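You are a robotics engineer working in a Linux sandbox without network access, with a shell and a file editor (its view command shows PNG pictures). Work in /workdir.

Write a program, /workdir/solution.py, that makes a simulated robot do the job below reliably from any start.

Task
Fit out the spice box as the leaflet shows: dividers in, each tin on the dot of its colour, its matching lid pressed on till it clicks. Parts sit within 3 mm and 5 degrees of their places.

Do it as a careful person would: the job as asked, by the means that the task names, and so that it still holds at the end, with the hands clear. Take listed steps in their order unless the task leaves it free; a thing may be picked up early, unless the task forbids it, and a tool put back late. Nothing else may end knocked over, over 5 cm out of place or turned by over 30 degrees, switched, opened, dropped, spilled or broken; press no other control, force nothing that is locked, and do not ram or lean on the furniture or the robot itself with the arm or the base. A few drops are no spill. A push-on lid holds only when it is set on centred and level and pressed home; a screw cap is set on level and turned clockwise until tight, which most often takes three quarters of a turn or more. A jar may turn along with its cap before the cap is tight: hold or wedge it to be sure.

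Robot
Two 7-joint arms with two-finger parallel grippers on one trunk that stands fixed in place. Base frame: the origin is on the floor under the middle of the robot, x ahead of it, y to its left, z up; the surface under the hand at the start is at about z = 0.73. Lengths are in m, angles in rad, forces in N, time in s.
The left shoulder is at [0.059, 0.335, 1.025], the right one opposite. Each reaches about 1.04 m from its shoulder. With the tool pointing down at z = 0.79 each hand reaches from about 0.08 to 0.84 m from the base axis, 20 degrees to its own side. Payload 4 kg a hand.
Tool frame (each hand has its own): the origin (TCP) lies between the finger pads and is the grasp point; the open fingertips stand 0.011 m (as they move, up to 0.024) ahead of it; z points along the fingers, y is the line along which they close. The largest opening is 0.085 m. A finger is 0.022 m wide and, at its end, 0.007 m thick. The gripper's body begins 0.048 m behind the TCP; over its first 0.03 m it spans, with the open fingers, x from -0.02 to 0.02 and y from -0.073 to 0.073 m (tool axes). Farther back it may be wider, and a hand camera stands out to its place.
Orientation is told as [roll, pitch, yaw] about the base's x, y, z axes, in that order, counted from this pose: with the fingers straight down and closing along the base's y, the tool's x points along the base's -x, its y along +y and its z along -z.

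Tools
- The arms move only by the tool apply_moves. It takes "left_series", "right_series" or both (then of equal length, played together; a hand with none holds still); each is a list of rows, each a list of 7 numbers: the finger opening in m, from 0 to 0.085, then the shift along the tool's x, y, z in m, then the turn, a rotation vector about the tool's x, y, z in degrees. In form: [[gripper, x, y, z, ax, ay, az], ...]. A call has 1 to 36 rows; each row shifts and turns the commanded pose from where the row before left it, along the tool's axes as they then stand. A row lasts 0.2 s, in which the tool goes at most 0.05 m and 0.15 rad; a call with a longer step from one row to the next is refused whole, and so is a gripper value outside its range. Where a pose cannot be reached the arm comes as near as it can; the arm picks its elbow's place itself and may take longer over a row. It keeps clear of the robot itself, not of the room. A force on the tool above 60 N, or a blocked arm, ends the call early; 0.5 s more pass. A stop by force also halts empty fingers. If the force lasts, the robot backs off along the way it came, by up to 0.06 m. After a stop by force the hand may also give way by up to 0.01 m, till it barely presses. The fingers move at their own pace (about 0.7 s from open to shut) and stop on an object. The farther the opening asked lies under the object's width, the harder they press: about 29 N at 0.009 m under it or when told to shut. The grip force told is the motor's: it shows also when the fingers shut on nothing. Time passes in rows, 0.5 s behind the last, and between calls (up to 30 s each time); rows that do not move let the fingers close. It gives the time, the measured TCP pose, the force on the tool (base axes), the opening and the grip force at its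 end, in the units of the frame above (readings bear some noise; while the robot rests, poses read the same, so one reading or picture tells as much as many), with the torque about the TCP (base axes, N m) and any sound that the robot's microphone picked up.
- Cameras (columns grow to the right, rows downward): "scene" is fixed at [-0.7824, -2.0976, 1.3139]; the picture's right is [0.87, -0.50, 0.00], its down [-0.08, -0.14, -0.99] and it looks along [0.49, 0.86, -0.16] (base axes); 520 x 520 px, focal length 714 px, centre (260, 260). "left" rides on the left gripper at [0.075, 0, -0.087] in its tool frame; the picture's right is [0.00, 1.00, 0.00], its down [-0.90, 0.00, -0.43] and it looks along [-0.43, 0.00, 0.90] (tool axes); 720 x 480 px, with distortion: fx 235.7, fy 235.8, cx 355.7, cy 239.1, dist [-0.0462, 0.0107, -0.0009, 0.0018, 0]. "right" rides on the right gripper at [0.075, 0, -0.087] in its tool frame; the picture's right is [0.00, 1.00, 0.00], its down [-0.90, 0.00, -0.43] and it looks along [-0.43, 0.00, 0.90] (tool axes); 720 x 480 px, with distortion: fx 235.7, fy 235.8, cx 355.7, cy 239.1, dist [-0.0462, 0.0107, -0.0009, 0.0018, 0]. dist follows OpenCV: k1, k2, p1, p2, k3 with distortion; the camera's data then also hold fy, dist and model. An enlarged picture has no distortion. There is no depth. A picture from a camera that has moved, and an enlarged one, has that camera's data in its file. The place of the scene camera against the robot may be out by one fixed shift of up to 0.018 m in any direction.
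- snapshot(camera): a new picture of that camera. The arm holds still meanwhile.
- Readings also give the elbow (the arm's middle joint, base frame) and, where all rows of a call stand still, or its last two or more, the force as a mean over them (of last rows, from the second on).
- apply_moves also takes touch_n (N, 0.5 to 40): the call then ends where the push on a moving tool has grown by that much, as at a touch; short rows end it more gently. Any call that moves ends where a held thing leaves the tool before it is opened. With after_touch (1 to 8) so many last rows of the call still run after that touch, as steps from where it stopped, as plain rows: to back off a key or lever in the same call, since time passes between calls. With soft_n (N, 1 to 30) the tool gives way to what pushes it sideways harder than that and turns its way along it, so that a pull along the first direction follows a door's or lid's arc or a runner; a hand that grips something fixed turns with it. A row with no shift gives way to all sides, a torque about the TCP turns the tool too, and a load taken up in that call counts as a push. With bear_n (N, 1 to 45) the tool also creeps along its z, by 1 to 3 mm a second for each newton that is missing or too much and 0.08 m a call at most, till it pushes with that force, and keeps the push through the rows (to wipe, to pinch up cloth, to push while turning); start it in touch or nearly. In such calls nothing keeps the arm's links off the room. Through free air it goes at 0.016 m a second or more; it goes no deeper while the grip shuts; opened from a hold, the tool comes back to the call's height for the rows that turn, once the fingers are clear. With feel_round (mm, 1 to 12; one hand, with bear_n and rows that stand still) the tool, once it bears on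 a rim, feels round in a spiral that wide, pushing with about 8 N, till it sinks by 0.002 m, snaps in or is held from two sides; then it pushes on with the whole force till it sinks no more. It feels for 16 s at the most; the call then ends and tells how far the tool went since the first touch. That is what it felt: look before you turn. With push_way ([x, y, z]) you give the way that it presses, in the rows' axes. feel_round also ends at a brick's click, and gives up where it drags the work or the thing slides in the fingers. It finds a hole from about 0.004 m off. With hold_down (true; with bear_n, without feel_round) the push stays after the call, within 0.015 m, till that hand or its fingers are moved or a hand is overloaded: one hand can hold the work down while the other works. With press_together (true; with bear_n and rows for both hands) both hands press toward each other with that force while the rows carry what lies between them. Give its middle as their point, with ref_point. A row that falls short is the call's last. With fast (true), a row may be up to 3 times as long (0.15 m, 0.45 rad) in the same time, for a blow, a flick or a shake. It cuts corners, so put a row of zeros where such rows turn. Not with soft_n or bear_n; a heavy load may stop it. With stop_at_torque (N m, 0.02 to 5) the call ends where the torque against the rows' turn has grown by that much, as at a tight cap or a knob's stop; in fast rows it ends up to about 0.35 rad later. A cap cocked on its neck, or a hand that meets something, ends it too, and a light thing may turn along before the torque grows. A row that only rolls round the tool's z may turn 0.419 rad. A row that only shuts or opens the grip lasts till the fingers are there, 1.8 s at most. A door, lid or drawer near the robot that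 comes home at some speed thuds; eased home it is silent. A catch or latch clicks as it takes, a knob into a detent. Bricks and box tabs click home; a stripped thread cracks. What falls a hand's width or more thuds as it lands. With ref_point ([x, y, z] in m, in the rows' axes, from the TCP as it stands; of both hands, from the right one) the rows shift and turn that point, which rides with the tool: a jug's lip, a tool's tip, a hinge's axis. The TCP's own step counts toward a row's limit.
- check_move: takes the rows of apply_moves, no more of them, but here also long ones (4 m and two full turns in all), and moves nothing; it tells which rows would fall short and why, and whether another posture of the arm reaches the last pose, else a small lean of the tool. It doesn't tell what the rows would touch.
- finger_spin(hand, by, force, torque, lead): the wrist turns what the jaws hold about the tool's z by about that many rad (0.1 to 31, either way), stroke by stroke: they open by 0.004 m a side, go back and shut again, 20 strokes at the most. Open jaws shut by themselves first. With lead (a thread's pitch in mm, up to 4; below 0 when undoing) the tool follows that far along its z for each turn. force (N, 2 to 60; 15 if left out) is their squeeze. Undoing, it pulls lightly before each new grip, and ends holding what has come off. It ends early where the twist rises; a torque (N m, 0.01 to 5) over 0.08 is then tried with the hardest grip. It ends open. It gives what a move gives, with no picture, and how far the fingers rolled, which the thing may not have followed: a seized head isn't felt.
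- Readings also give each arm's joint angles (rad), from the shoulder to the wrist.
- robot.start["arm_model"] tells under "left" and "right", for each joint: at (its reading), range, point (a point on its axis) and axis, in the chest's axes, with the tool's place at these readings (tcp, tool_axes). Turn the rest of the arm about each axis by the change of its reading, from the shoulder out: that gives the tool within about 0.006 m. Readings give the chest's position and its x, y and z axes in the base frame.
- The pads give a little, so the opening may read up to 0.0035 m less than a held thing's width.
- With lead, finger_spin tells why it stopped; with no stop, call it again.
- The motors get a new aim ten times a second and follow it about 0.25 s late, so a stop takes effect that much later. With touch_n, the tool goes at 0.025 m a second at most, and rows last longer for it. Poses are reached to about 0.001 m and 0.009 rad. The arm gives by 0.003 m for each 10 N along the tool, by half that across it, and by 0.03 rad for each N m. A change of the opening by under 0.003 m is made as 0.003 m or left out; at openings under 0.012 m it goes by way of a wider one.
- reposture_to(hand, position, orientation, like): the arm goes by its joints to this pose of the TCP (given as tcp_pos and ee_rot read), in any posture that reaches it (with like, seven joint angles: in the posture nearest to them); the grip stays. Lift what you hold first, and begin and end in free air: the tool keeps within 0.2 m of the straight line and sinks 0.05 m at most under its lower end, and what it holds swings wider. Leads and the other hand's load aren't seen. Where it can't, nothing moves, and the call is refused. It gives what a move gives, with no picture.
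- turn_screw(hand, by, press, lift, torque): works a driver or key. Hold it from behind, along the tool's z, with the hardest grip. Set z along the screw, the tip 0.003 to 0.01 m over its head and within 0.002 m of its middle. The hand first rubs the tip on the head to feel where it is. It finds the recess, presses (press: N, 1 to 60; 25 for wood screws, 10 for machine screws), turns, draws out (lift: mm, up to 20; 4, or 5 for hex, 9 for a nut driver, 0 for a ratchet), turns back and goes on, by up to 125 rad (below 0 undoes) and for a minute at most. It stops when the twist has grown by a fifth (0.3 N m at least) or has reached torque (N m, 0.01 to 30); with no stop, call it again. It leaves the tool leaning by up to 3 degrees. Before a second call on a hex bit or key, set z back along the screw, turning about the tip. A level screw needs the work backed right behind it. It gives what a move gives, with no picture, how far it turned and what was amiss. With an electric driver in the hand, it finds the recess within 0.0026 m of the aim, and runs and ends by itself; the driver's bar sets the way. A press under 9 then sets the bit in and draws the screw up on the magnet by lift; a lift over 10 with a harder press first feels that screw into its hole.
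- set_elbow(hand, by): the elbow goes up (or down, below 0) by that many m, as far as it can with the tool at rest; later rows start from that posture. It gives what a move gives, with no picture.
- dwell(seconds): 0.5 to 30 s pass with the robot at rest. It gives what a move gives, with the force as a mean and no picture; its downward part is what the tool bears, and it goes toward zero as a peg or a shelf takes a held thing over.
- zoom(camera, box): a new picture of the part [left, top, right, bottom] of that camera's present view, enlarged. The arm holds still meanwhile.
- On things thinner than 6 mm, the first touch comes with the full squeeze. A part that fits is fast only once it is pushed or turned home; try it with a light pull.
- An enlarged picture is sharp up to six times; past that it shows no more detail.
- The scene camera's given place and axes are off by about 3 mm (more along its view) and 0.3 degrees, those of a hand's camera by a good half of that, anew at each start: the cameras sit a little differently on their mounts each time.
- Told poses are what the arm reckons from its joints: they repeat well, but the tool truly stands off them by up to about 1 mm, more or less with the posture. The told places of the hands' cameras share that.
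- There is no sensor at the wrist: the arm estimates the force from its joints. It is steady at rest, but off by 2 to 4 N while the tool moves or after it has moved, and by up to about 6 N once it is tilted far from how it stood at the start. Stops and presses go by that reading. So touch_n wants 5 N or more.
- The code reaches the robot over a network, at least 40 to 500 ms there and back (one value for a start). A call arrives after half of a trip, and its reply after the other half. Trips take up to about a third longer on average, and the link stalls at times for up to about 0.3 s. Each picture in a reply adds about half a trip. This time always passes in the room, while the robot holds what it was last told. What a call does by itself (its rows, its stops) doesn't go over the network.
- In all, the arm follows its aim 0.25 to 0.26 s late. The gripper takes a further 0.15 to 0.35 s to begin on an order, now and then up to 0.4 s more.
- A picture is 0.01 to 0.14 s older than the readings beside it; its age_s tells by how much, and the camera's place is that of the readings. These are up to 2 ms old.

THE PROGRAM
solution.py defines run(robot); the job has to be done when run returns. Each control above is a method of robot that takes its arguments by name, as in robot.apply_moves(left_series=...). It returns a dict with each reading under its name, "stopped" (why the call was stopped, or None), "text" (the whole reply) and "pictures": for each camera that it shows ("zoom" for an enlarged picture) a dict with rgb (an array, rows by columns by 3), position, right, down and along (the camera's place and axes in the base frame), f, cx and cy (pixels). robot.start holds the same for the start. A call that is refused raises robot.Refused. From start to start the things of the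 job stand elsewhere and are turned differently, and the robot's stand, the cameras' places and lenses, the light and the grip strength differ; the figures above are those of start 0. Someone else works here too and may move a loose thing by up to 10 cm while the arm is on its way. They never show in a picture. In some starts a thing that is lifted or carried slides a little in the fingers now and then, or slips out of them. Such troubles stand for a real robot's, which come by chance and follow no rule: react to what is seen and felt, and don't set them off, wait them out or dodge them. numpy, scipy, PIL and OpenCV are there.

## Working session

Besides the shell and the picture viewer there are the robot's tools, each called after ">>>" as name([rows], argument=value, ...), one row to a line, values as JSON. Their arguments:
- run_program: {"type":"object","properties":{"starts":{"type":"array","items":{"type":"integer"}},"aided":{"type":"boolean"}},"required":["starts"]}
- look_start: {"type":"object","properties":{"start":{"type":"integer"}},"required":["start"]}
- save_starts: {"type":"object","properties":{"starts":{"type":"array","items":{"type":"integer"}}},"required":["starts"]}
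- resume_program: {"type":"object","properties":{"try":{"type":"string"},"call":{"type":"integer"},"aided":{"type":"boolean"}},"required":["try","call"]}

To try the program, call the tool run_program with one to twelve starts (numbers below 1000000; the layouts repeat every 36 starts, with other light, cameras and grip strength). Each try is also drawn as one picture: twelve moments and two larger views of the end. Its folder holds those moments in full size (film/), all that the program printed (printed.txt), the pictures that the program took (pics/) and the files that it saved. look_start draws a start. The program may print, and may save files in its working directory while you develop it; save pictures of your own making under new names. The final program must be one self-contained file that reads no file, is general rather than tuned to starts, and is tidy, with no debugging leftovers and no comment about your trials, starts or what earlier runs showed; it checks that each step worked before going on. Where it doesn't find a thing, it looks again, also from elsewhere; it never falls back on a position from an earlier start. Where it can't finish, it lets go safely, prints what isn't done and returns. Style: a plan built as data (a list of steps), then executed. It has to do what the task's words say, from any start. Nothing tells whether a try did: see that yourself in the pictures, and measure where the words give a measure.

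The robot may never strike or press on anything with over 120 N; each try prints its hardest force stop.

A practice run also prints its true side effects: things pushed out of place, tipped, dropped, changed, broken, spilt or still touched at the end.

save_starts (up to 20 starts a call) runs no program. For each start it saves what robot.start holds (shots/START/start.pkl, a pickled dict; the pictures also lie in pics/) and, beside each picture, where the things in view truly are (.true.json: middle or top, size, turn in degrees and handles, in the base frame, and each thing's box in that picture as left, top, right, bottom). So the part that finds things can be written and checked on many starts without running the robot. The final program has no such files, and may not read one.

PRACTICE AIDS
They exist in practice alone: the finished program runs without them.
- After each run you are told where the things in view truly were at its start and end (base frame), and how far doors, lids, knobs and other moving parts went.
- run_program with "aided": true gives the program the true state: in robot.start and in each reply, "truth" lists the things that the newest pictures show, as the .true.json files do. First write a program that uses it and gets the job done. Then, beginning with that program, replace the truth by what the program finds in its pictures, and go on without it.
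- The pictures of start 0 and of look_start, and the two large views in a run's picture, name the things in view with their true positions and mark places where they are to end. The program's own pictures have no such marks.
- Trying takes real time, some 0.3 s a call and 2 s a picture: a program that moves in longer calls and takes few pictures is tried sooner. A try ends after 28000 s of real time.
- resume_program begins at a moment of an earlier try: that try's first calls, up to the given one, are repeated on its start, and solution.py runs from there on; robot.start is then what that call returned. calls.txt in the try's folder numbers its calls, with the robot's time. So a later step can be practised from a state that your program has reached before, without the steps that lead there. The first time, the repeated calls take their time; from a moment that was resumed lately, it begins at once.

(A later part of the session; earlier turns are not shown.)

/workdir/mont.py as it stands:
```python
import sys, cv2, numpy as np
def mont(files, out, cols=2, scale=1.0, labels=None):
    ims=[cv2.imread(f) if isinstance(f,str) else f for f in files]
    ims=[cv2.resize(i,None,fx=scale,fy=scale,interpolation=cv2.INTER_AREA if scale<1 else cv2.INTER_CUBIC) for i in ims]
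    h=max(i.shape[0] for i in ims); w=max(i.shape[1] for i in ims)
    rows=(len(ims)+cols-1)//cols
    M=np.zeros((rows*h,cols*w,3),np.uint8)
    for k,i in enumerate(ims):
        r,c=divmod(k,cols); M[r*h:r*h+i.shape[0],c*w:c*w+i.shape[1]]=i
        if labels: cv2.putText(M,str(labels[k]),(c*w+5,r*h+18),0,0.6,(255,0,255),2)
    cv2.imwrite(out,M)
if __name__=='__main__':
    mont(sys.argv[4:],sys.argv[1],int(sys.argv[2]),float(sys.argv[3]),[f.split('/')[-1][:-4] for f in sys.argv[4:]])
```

View /workdir/view/a.png

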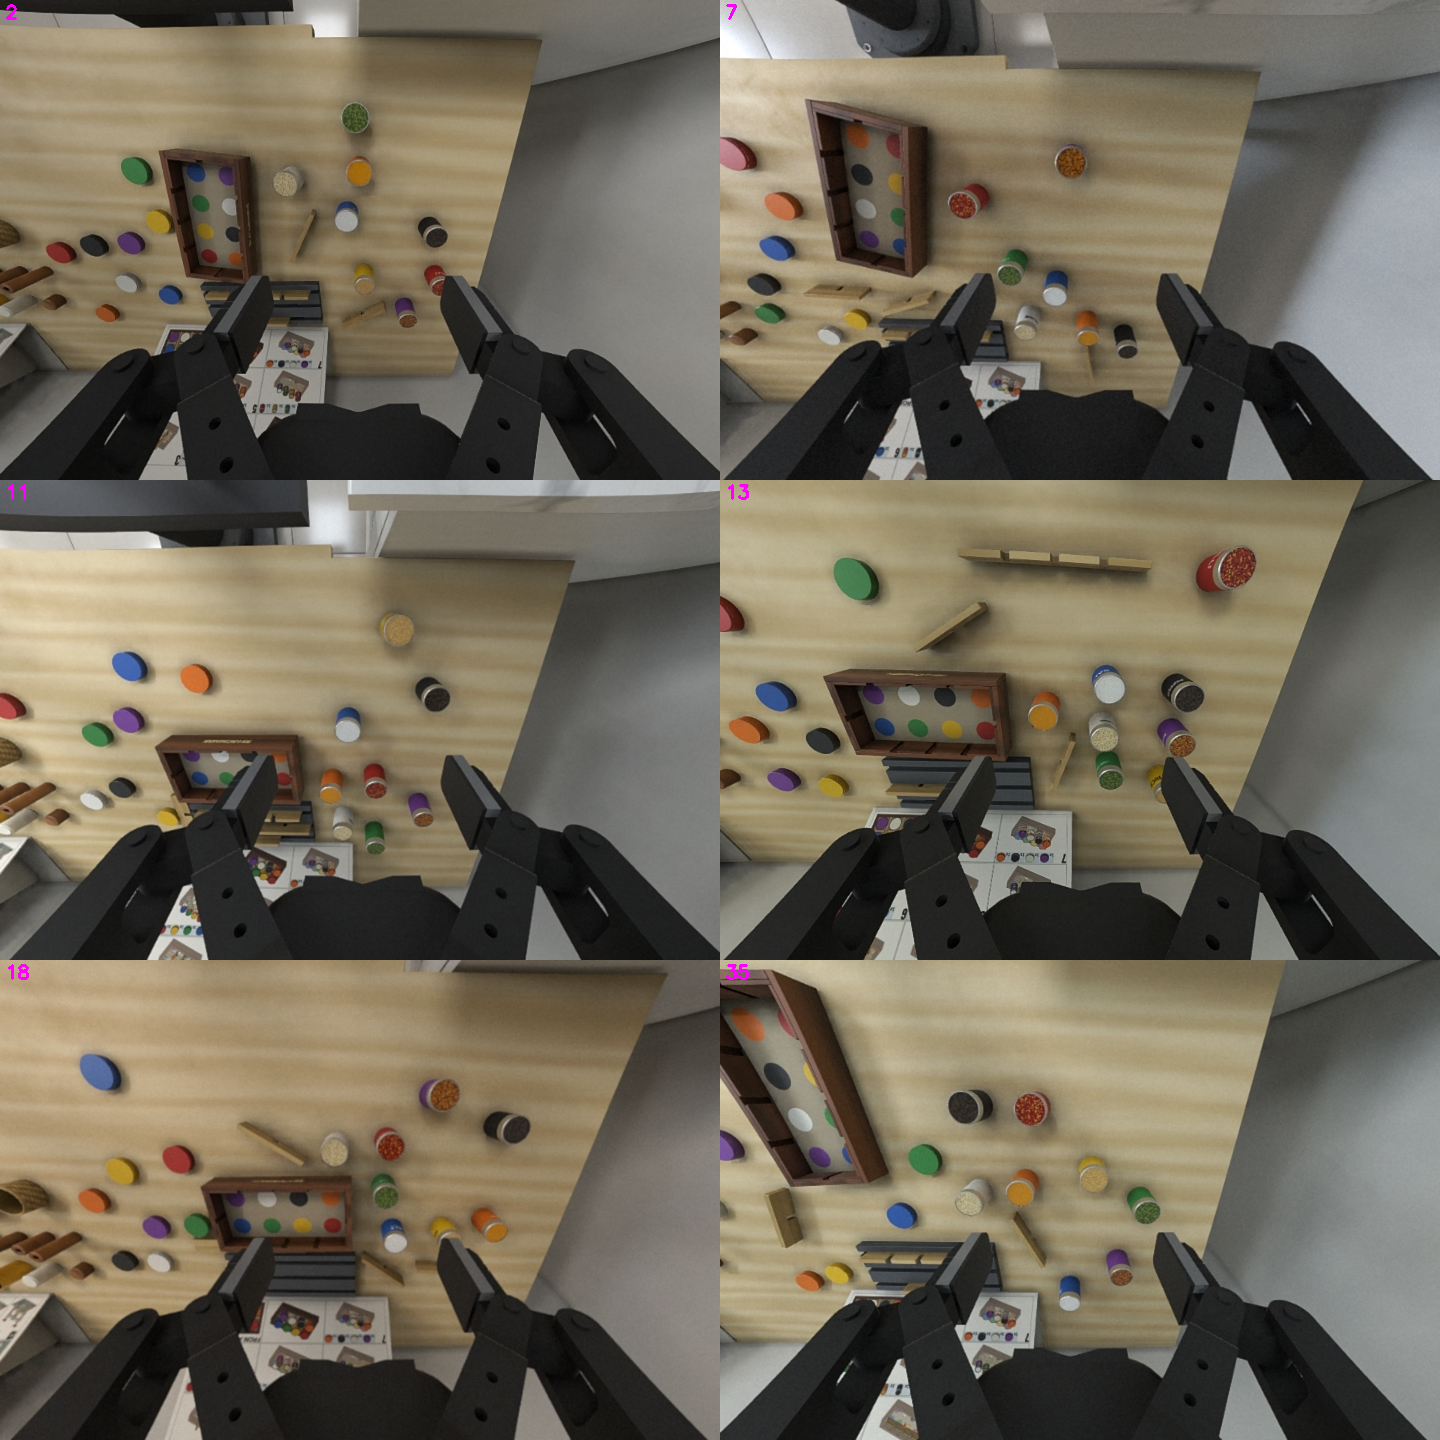

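View /workdir/view/b.png

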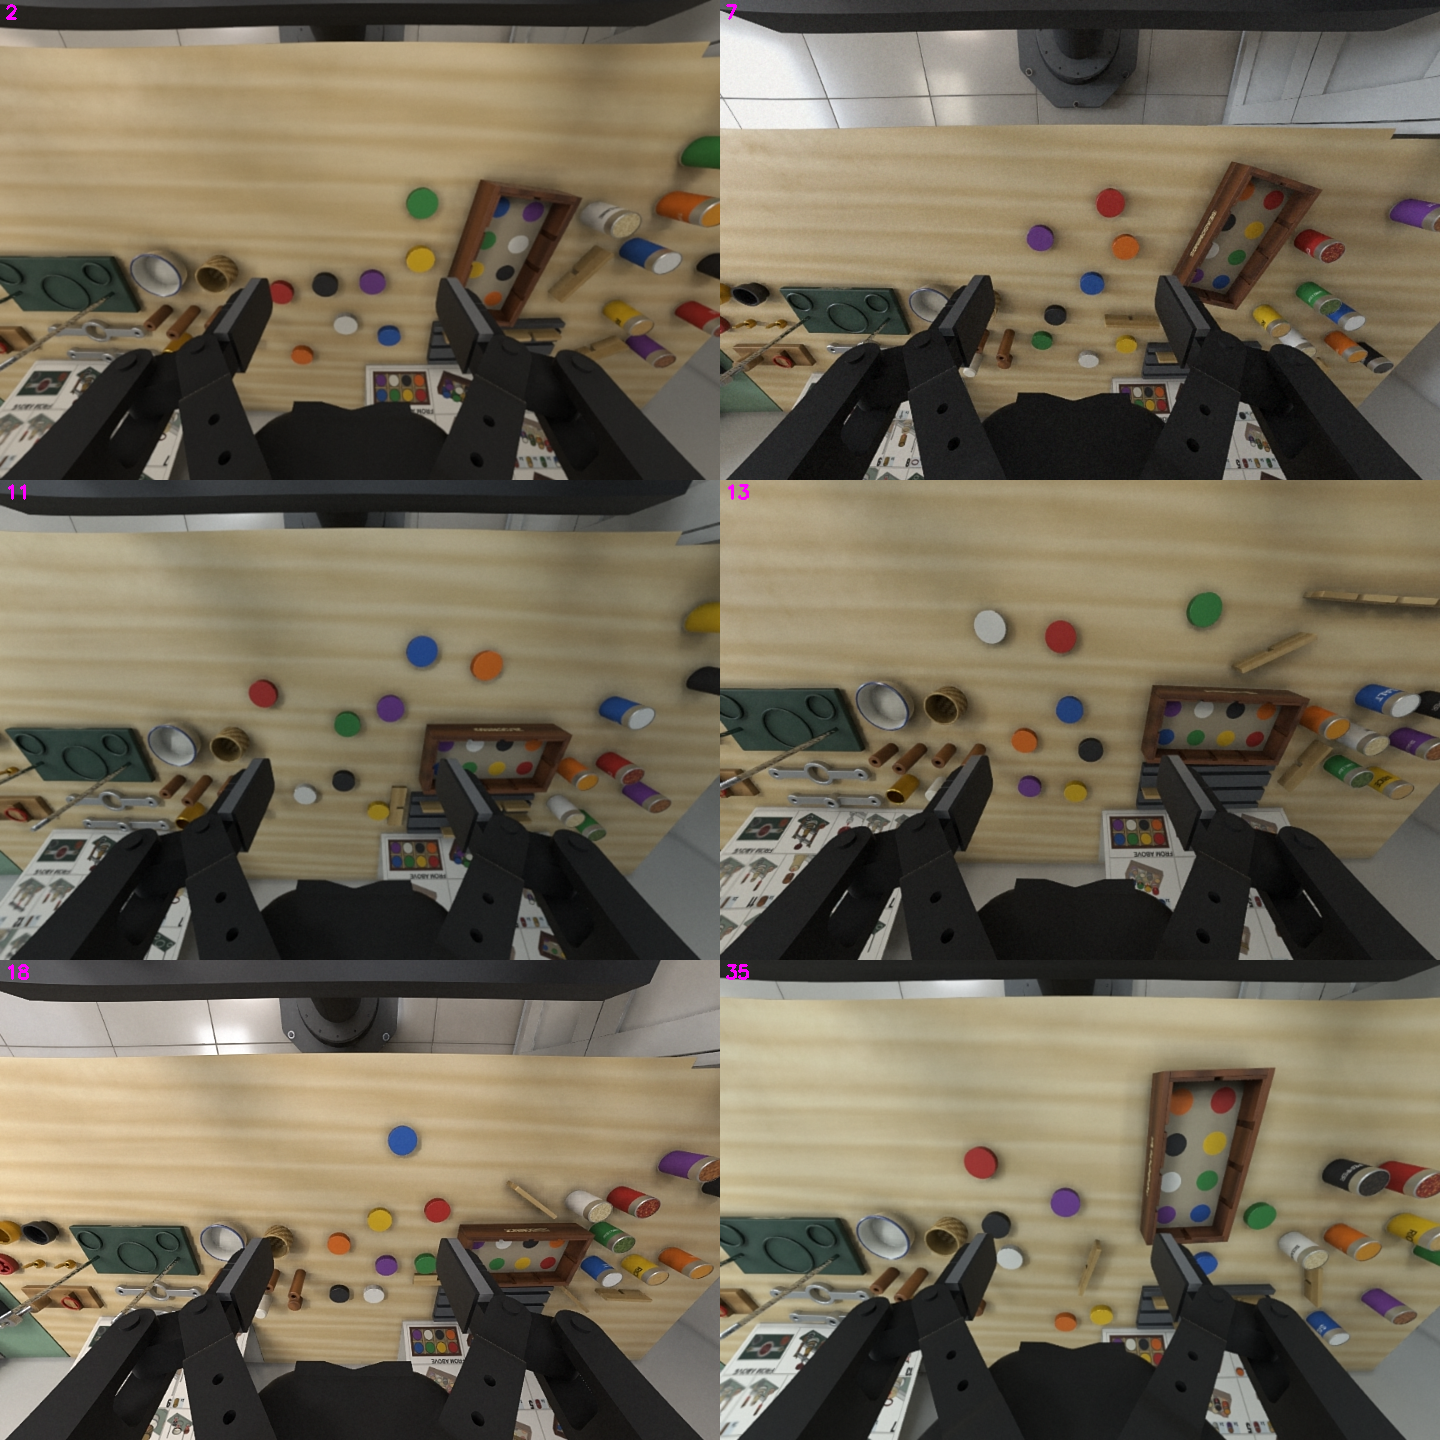

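```bash
cd /workdir; cat > lib0.py <<'E'
import math, pickle
import numpy as np, cv2
from scipy.spatial.transform import Rotation as Rot, Slerp
R0=np.diag([-1.,1,-1])
def pose_R(rpy): return Rot.from_euler('xyz',rpy).as_matrix()@R0
def down(yaw=0,pitch=0,roll=0): return pose_R(np.radians([roll,pitch,yaw]))
class Arm:
    def __init__(s,robot,side):
        s.r=robot; s.side=side; s.read(robot.start); s.g=s.width
        s.g=min(0.085,s.g)
    def read(s,d):
        s.d=d; k=s.side
        s.p=np.array(d[k+'_tcp_pos']); s.R=pose_R(d[k+'_ee_rot']); s.width=d[k+'_gripper_width']; s.F=np.array(d[k+'_wrist_force']); s.q=np.array(d[k+'_joint angles'])
    def rows(s,p,R,g,step=0.045,astep=0.14):
        p=np.array(p,float)
        rv=Rot.from_matrix(s.R.T@R).as_rotvec()
        n=max(1,int(math.ceil(max(np.linalg.norm(p-s.p)/step,np.linalg.norm(rv)/astep))))
        out=[];Rc=s.R.copy();dR=Rot.from_rotvec(rv/n).as_matrix()
        for i in range(n):
            out.append([g,*(Rc.T@((p-s.p)/n)),*np.degrees(rv/n)]);Rc=Rc@dR
        return [[float(x) for x in r] for r in out]
    def go(s,p,R=None,g=None,step=0.045,**kw):
        if R is None: R=s.R
        if g is not None: s.g=g
        rows=s.rows(p,R,s.g,step)
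        for i in range(0,len(rows),36):
            d=s.r.apply_moves(**{s.side+'_series':rows[i:i+36]},**kw); s.read(d)
            if d['stopped']: break
        return d
def save(name,pic):
    cv2.imwrite(name+'.png',pic['rgb'][...,::-1])
    pickle.dump(pic,open(name+'.pkl','wb'))
E
cat lib0.py > solution.py; cat >> solution.py <<'E'
def run(robot):
    L=Arm(robot,'left'); R=Arm(robot,'right')
    d=R.go([0.37,-0.2,1.05]); print(d['text']); print(d.keys(), d['pictures'].keys())
    d=L.go([0.55,0.3,1.05],down(0,-40)); print(d['text'])
    d=robot.snapshot(camera='left'); print(d['text']); save('leaf',d['pictures']['left'])
    d=robot.zoom(camera='left',box=[200,60,520,300]); print(d['text']); z=d['pictures']['zoom']; print({k:(v if k!='rgb' else v.shape) for k,v in z.items()}); save('leafz',z)
    d=L.go([0.50,0.33,0.95],down(0,0)); print(d['text'])
    d=robot.snapshot(camera='left'); save('box',d['pictures']['left'])
    d=robot.zoom(camera='left',box=[200,0,520,300]);print(d['text']); z=d['pictures']['zoom']; print({k:(v if k!='rgb' else v.shape) for k,v in z.items()}); save('boxz',z)
    d=robot.zoom(camera='scene',box=[290,200,380,290]);print(d['text']); z=d['pictures']['zoom']; save('scz',z)
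    d=L.go([0.70,0.33,0.90],down(0,0)); print(d['text'])
    d=robot.snapshot(camera='left'); save('rack',d['pictures']['left'])
    d=robot.zoom(camera='left',box=[160,30,560,300]);print(d['text']); z=d['pictures']['zoom']; print({k:(v if k!='rgb' else v.shape) for k,v in z.items()}); save('rackz',z)
E
```

```text
(no output)
```

>>> run_program(starts=[0], aided=true)

```text
start 0: the program ran to its end; ended at 11 s after 11 calls; force stops 0; side effects: none; picture: runs/004_start0/film.png
truly, at the start (base frame, m): spice box middle [0.491, 0.35, 0.754], turned 15.0 degrees; long divider middle [0.672, 0.312, 0.754], turned -92.0 degrees; short divider middle [0.715, 0.384, 0.754], turned -92.0 degrees; short divider middle [0.741, 0.59, 0.746], turned -82.0 degrees; short divider middle [0.632, 0.088, 0.746], turned 86.0 degrees; red tin middle [0.568, 0.73, 0.759], turned -144.0 degrees; yellow tin middle [0.466, 0.74, 0.759], turned 131.0 degrees; green tin middle [0.439, 0.493, 0.759], turned -11.0 degrees; blue tin middle [0.665, 0.673, 0.759], turned -39.0 degrees; orange tin middle [0.527, 0.519, 0.759], turned 113.0 degrees; black tin middle [0.313, 0.555, 0.759], turned 39.0 degrees; white tin middle [0.403, 0.588, 0.759], turned 141.0 degrees; purple tin middle [0.636, 0.587, 0.759], turned -28.0 degrees; red lid middle [0.57, 0.08, 0.737], turned -173.0 degrees; yellow lid middle [0.736, 0.101, 0.737], turned -101.0 degrees; green lid middle [0.402, 0.101, 0.737], turned 14.0 degrees
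truly, at the end (base frame, m): spice box middle [0.491, 0.35, 0.754], turned 15.0 degrees; long divider middle [0.672, 0.312, 0.754], turned -92.0 degrees; short divider middle [0.715, 0.384, 0.754], turned -92.0 degrees; short divider middle [0.741, 0.59, 0.746], turned -82.0 degrees; short divider middle [0.632, 0.088, 0.746], turned 86.0 degrees; yellow tin middle [0.466, 0.74, 0.759], turned 131.0 degrees; green tin middle [0.439, 0.493, 0.759], turned -11.0 degrees; blue tin middle [0.665, 0.673, 0.759], turned -39.0 degrees; orange tin middle [0.527, 0.519, 0.759], turned 113.0 degrees; black tin middle [0.313, 0.555, 0.759], turned 39.0 degrees; white tin middle [0.403, 0.588, 0.759], turned 141.0 degrees; purple tin middle [0.636, 0.587, 0.759], turned -28.0 degrees; red lid middle [0.57, 0.08, 0.737], turned -173.0 degrees; yellow lid middle [0.736, 0.101, 0.737], turned -101.0 degrees; green lid middle [0.402, 0.101, 0.737], turned 14.0 degrees; blue lid middle [0.779, -0.012, 0.737], turned 41.0 degrees
on': array([0.4365, 0.3   , 1.0687]), 'right': array([ 0.0018,  1.    , -0.0011]), 'down': array([4.179e-01, 3.000e-04, 9.085e-01]), 'along': array([ 0.9085, -0.002 , -0.4179]), 'f': 457.2, 'cx': 352.9, 'cy': 360.8, 'age_s': 0.049, 'rgb': (482, 720, 3)}
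clock: 7.6
left_tcp_pos: [0.5001, 0.3298, 0.9494]
left_ee_rot: [-0.003, -0.005, 0.005]
left_wrist_force: [1.9, 0.1, 1.6]
left_wrist_torque: [-0.06, 0.42, 0.09]
left_gripper_width: 0.0852
left_grasp_force: 0.0
left_joint angles: [0.644, 0.532, 0.984, 1.702, -0.483, 1.166, -2.674]
left_elbow: [0.239, 0.206, 1.3852]
right_tcp_pos: [0.3702, -0.2001, 1.0505]
right_ee_rot: [0.002, -0.002, 0.0]
right_wrist_force: [1.3, 0.5, 0.1]
right_wrist_torque: [0.03, -0.13, 0.04]
right_gripper_width: 0.0852
right_grasp_force: 0.0
right_joint angles: [0.478, 0.077, 0.094, 1.766, -0.009, 1.299, 2.759]
right_elbow: [0.0911, -0.3199, 1.4439]
left joints allow a turn about the tool's z of: [6.283, -1.047]
chest position: [-0.0002, 0.0, 1.0251]
chest axes: [[1.0, 0.0, 0.0], [0.0, 1.0, 0.0], [0.0, 0.0, 1.0]]
1.54 times; it has an f, cx and cy of its own
{'position': array([0.4249, 0.3299, 1.0358]), 'right': array([-0.0065,  1.    , -0.0034]), 'down': array([0.9006, 0.0074, 0.4345]), 'along': array([ 4.345e-01, -3.000e-04, -9.006e-01]), 'f': 363.1, 'cx': 354.7, 'cy': 385.7, 'age_s': 0.05, 'rgb': (482, 720, 3)}
5.78 times; it has an f, cx and cy of its own
clock: 10.2
left_tcp_pos: [0.6993, 0.3302, 0.8996]
left_ee_rot: [0.0, 0.003, -0.003]
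left_wrist_force: [-0.3, 1.1, 1.5]
left_wrist_torque: [-0.15, 0.01, 0.11]
left_gripper_width: 0.0852
left_grasp_force: 0.0
left_joint angles: [0.291, 0.998, 0.824, 0.904, -0.668, 1.459, -2.812]
left_elbow: [0.4031, 0.235, 1.249]
right_tcp_pos: [0.3703, -0.2001, 1.0505]
right_ee_rot: [0.002, 0.0, 0.0]
right_wrist_force: [0.9, 0.4, -0.6]
right_wrist_torque: [-0.02, -0.03, 0.04]
right_gripper_width: 0.0852
right_grasp_force: 0.1
right_joint angles: [0.478, 0.077, 0.094, 1.766, -0.009, 1.299, 2.759]
right_elbow: [0.092, -0.3201, 1.4441]
left joints allow a turn about the tool's z of: [6.283, -0.349]
chest position: [-0.0002, 0.0, 1.0251]
chest axes: [[1.0, 0.0, 0.0], [0.0, 1.0, 0.0], [0.0, 0.0, 1.0]]
1.71 times; it has an f, cx and cy of its own
{'position': array([0.6258, 0.33  , 0.987 ]), 'right': array([2.e-03, 1.e+00, 7.e-04]), 'down': array([ 0.9028, -0.0021,  0.43  ]), 'along': array([ 4.300e-01, -3.000e-04, -9.028e-01]), 'f': 402.3, 'cx': 354.6, 'cy': 374.1, 'age_s': 0.056, 'rgb': (482, 720, 3)}
```

```bash
cd /workdir; ls -R runs/004_start0; cat runs/004_start0/calls.txt; head -60 runs/004_start0/printed.txt
```

```text
runs/004_start0:
box.pkl
box.png
boxz.pkl
boxz.png
calls.txt
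film
film.png
leaf.pkl
leaf.png
leafz.pkl
leafz.png
pics
printed.txt
rack.pkl
rack.png
rackz.pkl
rackz.png
scz.pkl
scz.png
solution.py

runs/004_start0/film:
00_0s.png
01_0s.png
02_5s.png
03_5s.png
04_5s.png
05_5s.png
06_11s.png
07_11s.png
08_11s.png
09_11s.png
10_11s.png
11_11s.png

runs/004_start0/pics:
000_left.json
000_left.png
000_right.json
000_right.png
000_scene.json
000_scene.png
004_left.json
004_left.png
005_zoom.json
005_zoom.png
007_left.json
007_left.png
008_zoom.json
008_zoom.png
009_zoom.json
009_zoom.png
011_left.json
011_left.png
012_zoom.json
012_zoom.png
1 1.8 s apply_moves
2 5.4 s apply_moves
3 5.6 s snapshot
4 5.8 s zoom
5 7.6 s apply_moves
6 7.8 s snapshot
7 8.0 s zoom
8 8.3 s zoom
9 10.2 s apply_moves
10 10.3 s snapshot
11 10.6 s zoom
clock: 1.8
left_tcp_pos: [0.4307, 0.5321, 1.0658]
left_ee_rot: [0.0, 0.0, 0.002]
left_wrist_force: [-0.3, 0.7, -0.1]
left_wrist_torque: [-0.02, -0.16, 0.17]
left_gripper_width: 0.0852
left_grasp_force: 0.0
left_joint angles: [-0.155, 0.279, 0.471, 1.489, -0.127, 1.403, -2.512]
left_elbow: [0.1758, 0.354, 1.4279]
right_tcp_pos: [0.3699, -0.2011, 1.0496]
right_ee_rot: [0.007, 0.0, 0.0]
right_wrist_force: [2.6, 0.1, -0.6]
right_wrist_torque: [0.03, 0.27, 0.2]
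right_gripper_width: 0.0852
right_grasp_force: 0.0
right_joint angles: [0.475, 0.075, 0.098, 1.772, -0.014, 1.293, 2.768]
right_elbow: [0.0912, -0.3198, 1.444]
right joints allow a turn about the tool's z of: [5.76, -0.175]
chest position: [-0.0002, 0.0, 1.0251]
chest axes: [[1.0, -0.0001, -0.0001], [0.0001, 1.0, 0.0], [0.0001, 0.0, 1.0]]
dict_keys(['stopped', 'text', 'clock', 'left_tcp_pos', 'left_ee_rot', 'left_wrist_force', 'left_wrist_torque', 'left_gripper_width', 'left_grasp_force', 'left_joint angles', 'left_elbow', 'right_tcp_pos', 'right_ee_rot', 'right_wrist_force', 'right_wrist_torque', 'right_gripper_width', 'right_grasp_force', 'right_joint angles', 'right_elbow', "right joints allow a turn about the tool's z of", 'chest position', 'chest axes', 'truth', 'pictures']) dict_keys([])
clock: 5.4
left_tcp_pos: [0.5495, 0.2997, 1.0503]
left_ee_rot: [-0.002, -0.695, -0.002]
left_wrist_force: [-1.8, 1.5, 0.8]
left_wrist_torque: [-0.21, -0.06, 0.07]
left_gripper_width: 0.0852
left_grasp_force: 0.0
left_joint angles: [1.304, 0.065, 1.293, 2.073, -0.124, 0.358, -3.072]
left_elbow: [0.0781, 0.3001, 1.4438]
right_tcp_pos: [0.3702, -0.2, 1.0504]
right_ee_rot: [0.002, 0.0, 0.0]
right_wrist_force: [1.1, 0.7, 0.1]
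right_wrist_torque: [-0.01, -0.03, 0.01]
right_gripper_width: 0.0852
right_grasp_force: 0.1
right_joint angles: [0.478, 0.077, 0.094, 1.766, -0.009, 1.299, 2.759]
right_elbow: [0.0919, -0.3201, 1.4441]
left joints allow a turn about the tool's z of: [6.283, -0.873]
chest position: [-0.0002, 0.0, 1.0251]
chest axes: [[1.0, 0.0, 0.0], [0.0, 1.0, 0.0], [0.0, 0.0, 1.0]]
taken
1.94 times; it has an f, cx and cy of its own
{'position': array([0.4365, 0.3   , 1.0687]), 'right': array([ 0.0018,  1.    , -0.0011]), 'down': array([4.179e-01, 3.000e-04, 9.085e-01]), 'along': array([ 0.9085, -0.002 , -0.4179]), 'f': 457.2, 'cx': 352.9, 'cy': 360.8, 'age_s': 0.049, 'rgb': (482, 720, 3)}
clock: 7.6
left_tcp_pos: [0.5001, 0.3298, 0.9494]
left_ee_rot: [-0.003, -0.005, 0.005]
left_wrist_force: [1.9, 0.1, 1.6]
left_wrist_torque: [-0.06, 0.42, 0.09]
left_gripper_width: 0.0852
left_grasp_force: 0.0
left_joint angles: [0.644, 0.532, 0.984, 1.702, -0.483, 1.166, -2.674]
left_elbow: [0.239, 0.206, 1.3852]
right_tcp_pos: [0.3702, -0.2001, 1.0505]
right_ee_rot: [0.002, -0.002, 0.0]
right_wrist_force: [1.3, 0.5, 0.1]
right_wrist_torque: [0.03, -0.13, 0.04]
right_gripper_width: 0.0852
right_grasp_force: 0.0
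right_joint angles: [0.478, 0.077, 0.094, 1.766, -0.009, 1.299, 2.759]
```

```bash
cd /workdir; python3 -c "
from mont import *
d='runs/004_start0/'
l=cv2.rotate(cv2.imread(d+'leafz.png'),cv2.ROTATE_180)
mont([d+'leaf.png',l,d+'box.png',d+'boxz.png',d+'rack.png',d+'rackz.png'],'view/a.png',2,1.0)
"
```

```text
(no output)
```

View /workdir/view/a.png

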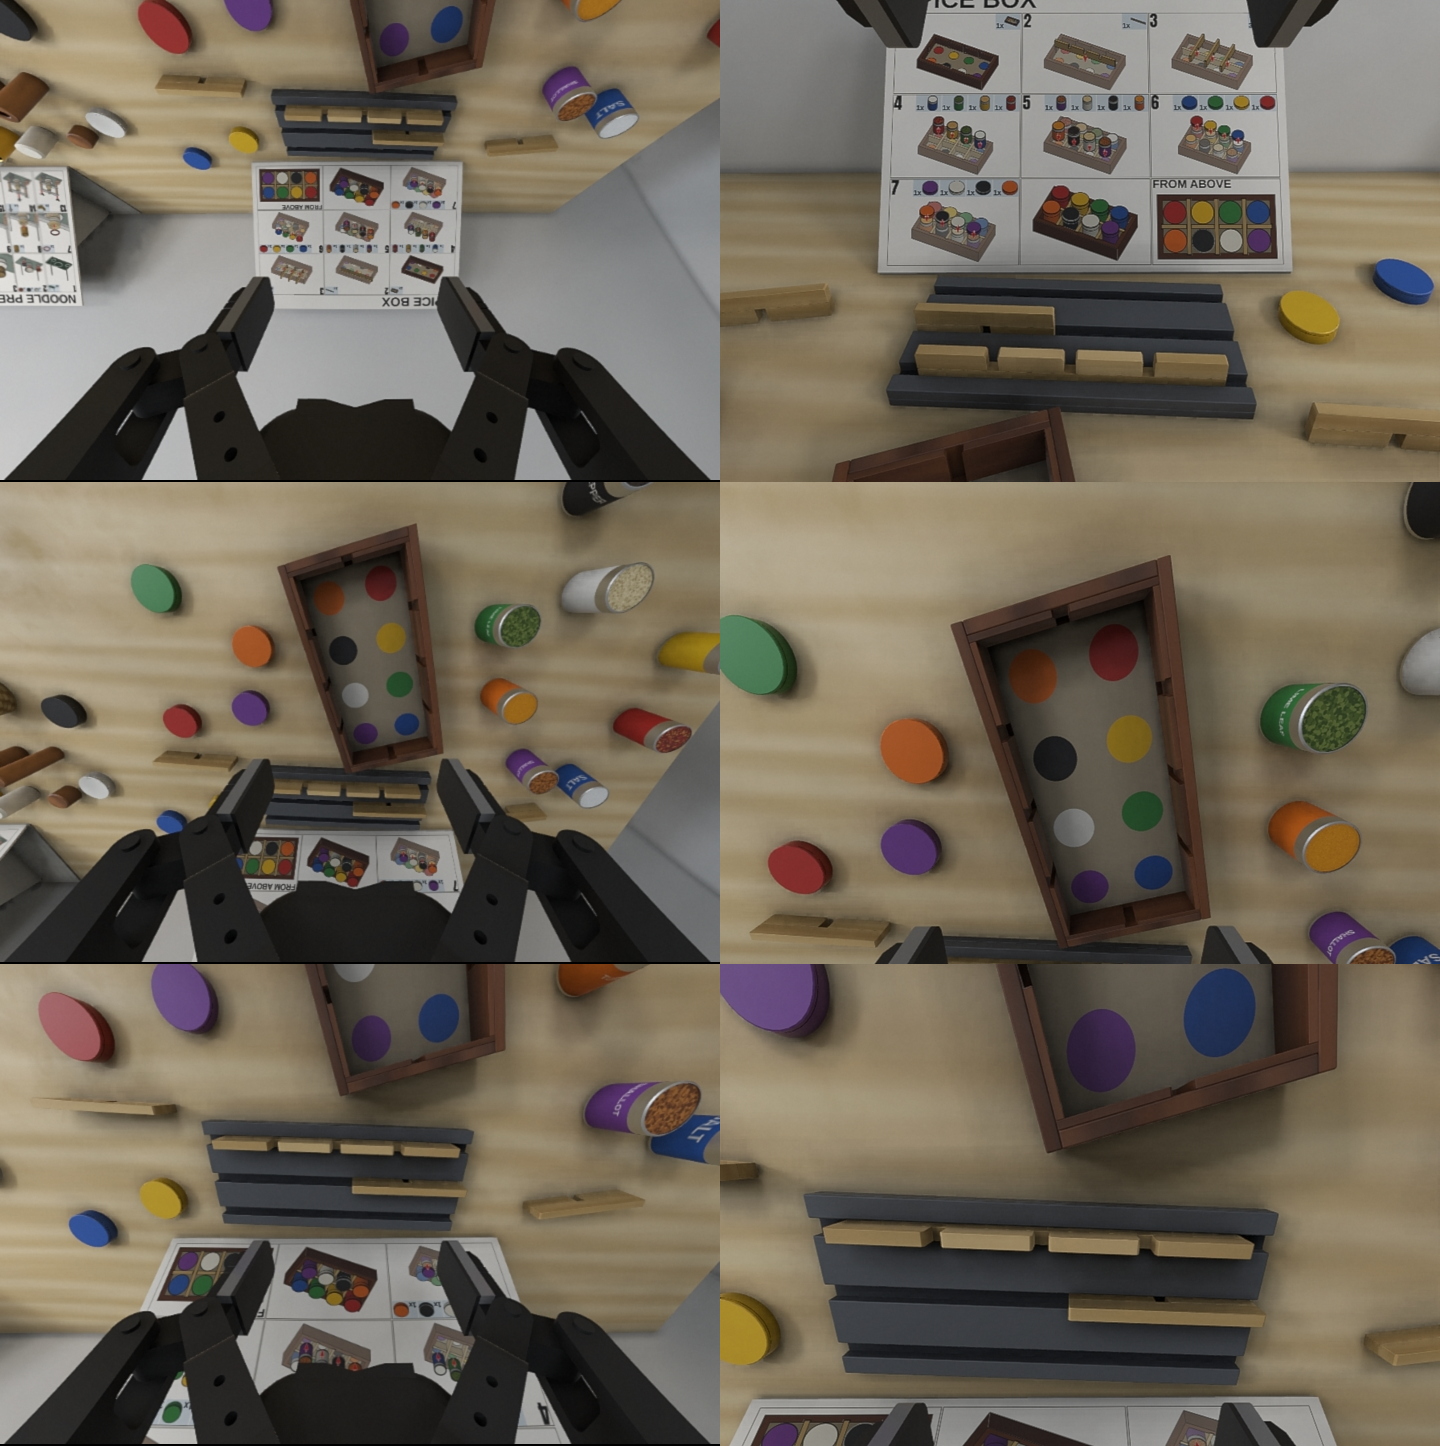

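View /workdir/runs/004_start0/film.png

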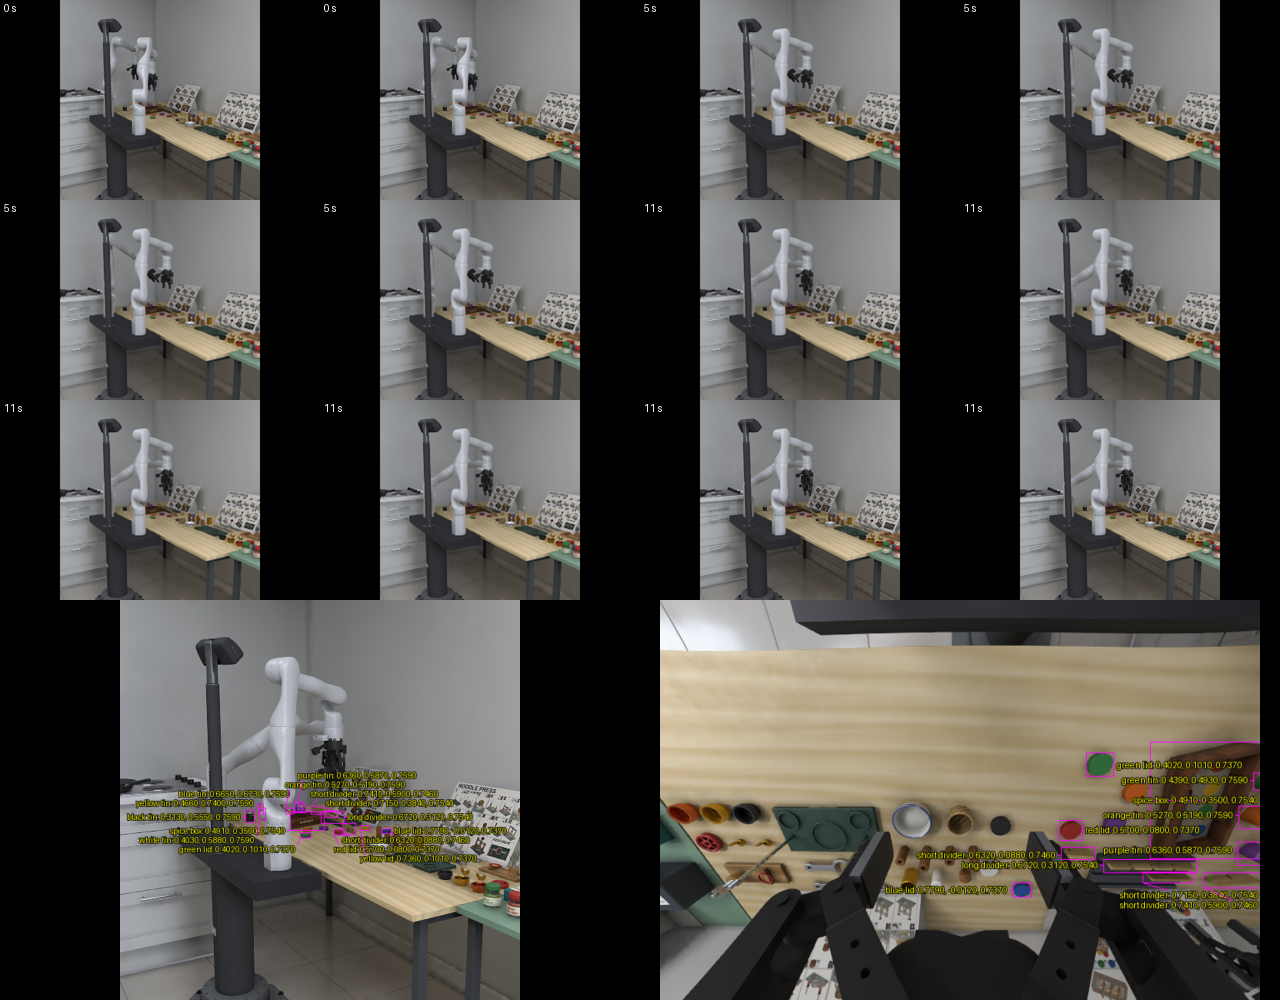

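```bash
cd /workdir; cat >> lib0.py <<'E'
CAM=np.array([0.075,0,-0.087])
def proj_raw(cam,P):
    P=np.atleast_2d(P)-cam['position']; z=P@cam['along']; x=P@cam['right']/z; y=P@cam['down']/z
    if 'dist' in cam:
        k1,k2,p1,p2,k3=cam['dist']; r2=x*x+y*y; k=1+k1*r2+k2*r2*r2+k3*r2**3
        x,y=x*k+2*p1*x*y+p2*(r2+2*x*x),y*k+p1*(r2+2*y*y)+2*p2*x*y
    return np.c_[cam['cx']+cam['f']*x,cam['cy']+cam.get('fy',cam['f'])*y]
def camnow(a):
    c=dict(a.r.start['pictures'][a.side]); c['position']=a.p+a.R@CAM
    c['right']=a.R@[0,1,0]; c['down']=a.R@[-.9028,0,-.43]; c['along']=a.R@[-.43,0,.9028]; return c
def zoom_at(a,P,half,name):
    c=camnow(a); u=proj_raw(c,P)[0]; h=half*c['f']/((np.array(P)-c['position'])@c['along'])
    box=[max(0,u[0]-h*1.5),max(0,u[1]-h),min(720,u[0]+h*1.5),min(480,u[1]+h)]
    d=a.r.zoom(camera=a.side,box=[int(b) for b in box]); print(name,box,d['text']); save(name,d['pictures']['zoom'])
def still(a,n=2):
    d=a.r.apply_moves(**{a.side+'_series':[[a.g,0,0,0,0,0,0]]*n}); a.read(d); return d
E
cat lib0.py > solution.py; cat >> solution.py <<'E'
def run(robot):
    L=Arm(robot,'left'); R=Arm(robot,'right')
    d=R.go([0.37,-0.2,1.05])
    d=L.go([0.58,0.3,1.12],down(0,-40)); still(L)
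    d=robot.zoom(camera='left',box=[250,190,370,270]); save('leaf1',d['pictures']['zoom'])
    d=robot.zoom(camera='left',box=[340,190,460,270]); save('leaf2',d['pictures']['zoom'])
    d=robot.zoom(camera='left',box=[250,125,370,205]); save('leaf3',d['pictures']['zoom'])
    d=robot.zoom(camera='left',box=[340,125,460,205]); save('leaf4',d['pictures']['zoom'])
    # box from straight above with the camera looking straight down
    Rc=down(105,25.5)
    Rc=Rot.from_euler('z',-75,degrees=True).as_matrix()@down(0,25.5)
    L.go([0.5,0.35,1.0],down())
    L.go(np.array([0.491,0.35,1.0])-Rc@CAM,Rc); still(L)
    zoom_at(L,[0.491,0.35,0.778],0.095,'boxtop')
    c,s=np.cos(np.radians(15)),np.sin(np.radians(15))
    zoom_at(L,[0.491+c*0.09,0.35+s*0.09,0.778],0.04,'boxend')
    zoom_at(L,[0.491-s*0.05,0.35+c*0.05,0.778],0.04,'boxside')
    L.go([0.5,0.35,1.0],down())
    L.go([0.36,0.55,0.87],down(0,-30)); still(L)
    zoom_at(L,[0.527,0.519,0.759],0.04,'tinside')
    L.go([0.36,0.55,1.0],down())
    R.go([0.27,0.1,0.9],down())
    R.go([0.30,0.1,0.77],down(0,-45)); still(R)
    zoom_at(R,[0.402,0.101,0.737],0.03,'lidside')
    zoom_at(R,[0.632,0.088,0.746],0.05,'divside')
    R.go([0.27,0.1,0.9],down())
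    L.go([0.55,0.33,0.95],down(0,-30)); L.go([0.60,0.33,0.85],down(0,-30)); still(L)
    zoom_at(L,[0.672,0.312,0.754],0.09,'longside')
    zoom_at(L,[0.672,0.312,0.754],0.03,'longside2')
E
```

```text
(no output)
```

>>> run_program(starts=[0])

```text
start 0: the program ran to its end; ended at 40 s after 29 calls; force stops 0; side effects: none; picture: runs/005_start0/film.png
truly, at the start (base frame, m): spice box middle [0.491, 0.35, 0.754], turned 15.0 degrees; long divider middle [0.672, 0.312, 0.754], turned -92.0 degrees; short divider middle [0.715, 0.384, 0.754], turned -92.0 degrees; short divider middle [0.741, 0.59, 0.746], turned -82.0 degrees; short divider middle [0.632, 0.088, 0.746], turned 86.0 degrees; red tin middle [0.568, 0.73, 0.759], turned -144.0 degrees; yellow tin middle [0.466, 0.74, 0.759], turned 131.0 degrees; green tin middle [0.439, 0.493, 0.759], turned -11.0 degrees; blue tin middle [0.665, 0.673, 0.759], turned -39.0 degrees; orange tin middle [0.527, 0.519, 0.759], turned 113.0 degrees; black tin middle [0.313, 0.555, 0.759], turned 39.0 degrees; white tin middle [0.403, 0.588, 0.759], turned 141.0 degrees; purple tin middle [0.636, 0.587, 0.759], turned -28.0 degrees; red lid middle [0.57, 0.08, 0.737], turned -173.0 degrees; yellow lid middle [0.736, 0.101, 0.737], turned -101.0 degrees; green lid middle [0.402, 0.101, 0.737], turned 14.0 degrees
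truly, at the end (base frame, m): spice box middle [0.491, 0.35, 0.754], turned 15.0 degrees; long divider middle [0.672, 0.312, 0.754], turned -92.0 degrees; short divider middle [0.715, 0.384, 0.754], turned -92.0 degrees; short divider middle [0.741, 0.59, 0.746], turned -82.0 degrees; short divider middle [0.632, 0.088, 0.746], turned 86.0 degrees; red tin middle [0.568, 0.73, 0.759], turned -144.0 degrees; yellow tin middle [0.466, 0.74, 0.759], turned 131.0 degrees; green tin middle [0.439, 0.493, 0.759], turned -11.0 degrees; blue tin middle [0.665, 0.673, 0.759], turned -39.0 degrees; orange tin middle [0.527, 0.519, 0.759], turned 113.0 degrees; black tin middle [0.313, 0.555, 0.759], turned 39.0 degrees; white tin middle [0.403, 0.588, 0.759], turned 141.0 degrees; purple tin middle [0.636, 0.587, 0.759], turned -28.0 degrees; red lid middle [0.57, 0.08, 0.737], turned -173.0 degrees; yellow lid middle [0.736, 0.101, 0.737], turned -101.0 degrees; green lid middle [0.402, 0.101, 0.737], turned 14.0 degrees
boxtop [np.float64(204.08407115781745), np.float64(137.75252626980395), np.float64(506.25541736863875), np.float64(339.20009041035144)] 2.32 times; it has an f, cx and cy of its own
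boxend [np.float64(386.4973492037194), np.float64(196.6995107681131), np.float64(513.7275680357791), np.float64(281.5196566561529)] 5.55 times; it has an f, cx and cy of its own
boxside [np.float64(291.95500979168185), np.float64(143.13861016262277), np.float64(419.17089337764673), np.float64(227.94919921993275)] 5.57 times; it has an f, cx and cy of its own
tinside [np.float64(287.5528821807675), np.float64(234.0356998110032), np.float64(378.6022055070375), np.float64(294.7352486951832)] 7.86 times; it has an f, cx and cy of its own
lidside [np.float64(307.99158631299315), np.float64(243.5385172947747), np.float64(405.1172441318415), np.float64(308.28895584067357)] 7.30 times; it has an f, cx and cy of its own
divside [np.float64(307.9534487390904), np.float64(277.1670554939953), np.float64(389.82146177658046), np.float64(331.74573085232197)] 8.70 times; it has an f, cx and cy of its own
longside [np.float64(194.47606905271988), np.float64(135.25550100088049), np.float64(478.5288994997838), np.float64(324.6240546322564)] 2.47 times; it has an f, cx and cy of its own
longside2 [np.float64(289.16034586840783), np.float64(198.37835221133912), np.float64(383.84462268409584), np.float64(261.50120342179775)] 7.62 times; it has an f, cx and cy of its own
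```

```bash
cd /workdir; python3 -c "
from mont import *
d='runs/005_start0/'
mont([cv2.rotate(cv2.imread(d+f'leaf{i}.png'),cv2.ROTATE_180) for i in (2,1,4,3)],'view/a.png',2,1.0)
mont([d+n+'.png' for n in 'boxtop boxend boxside tinside lidside divside longside longside2'.split()],'view/b.png',2,1.0)
"
```

```text
(no output)
```

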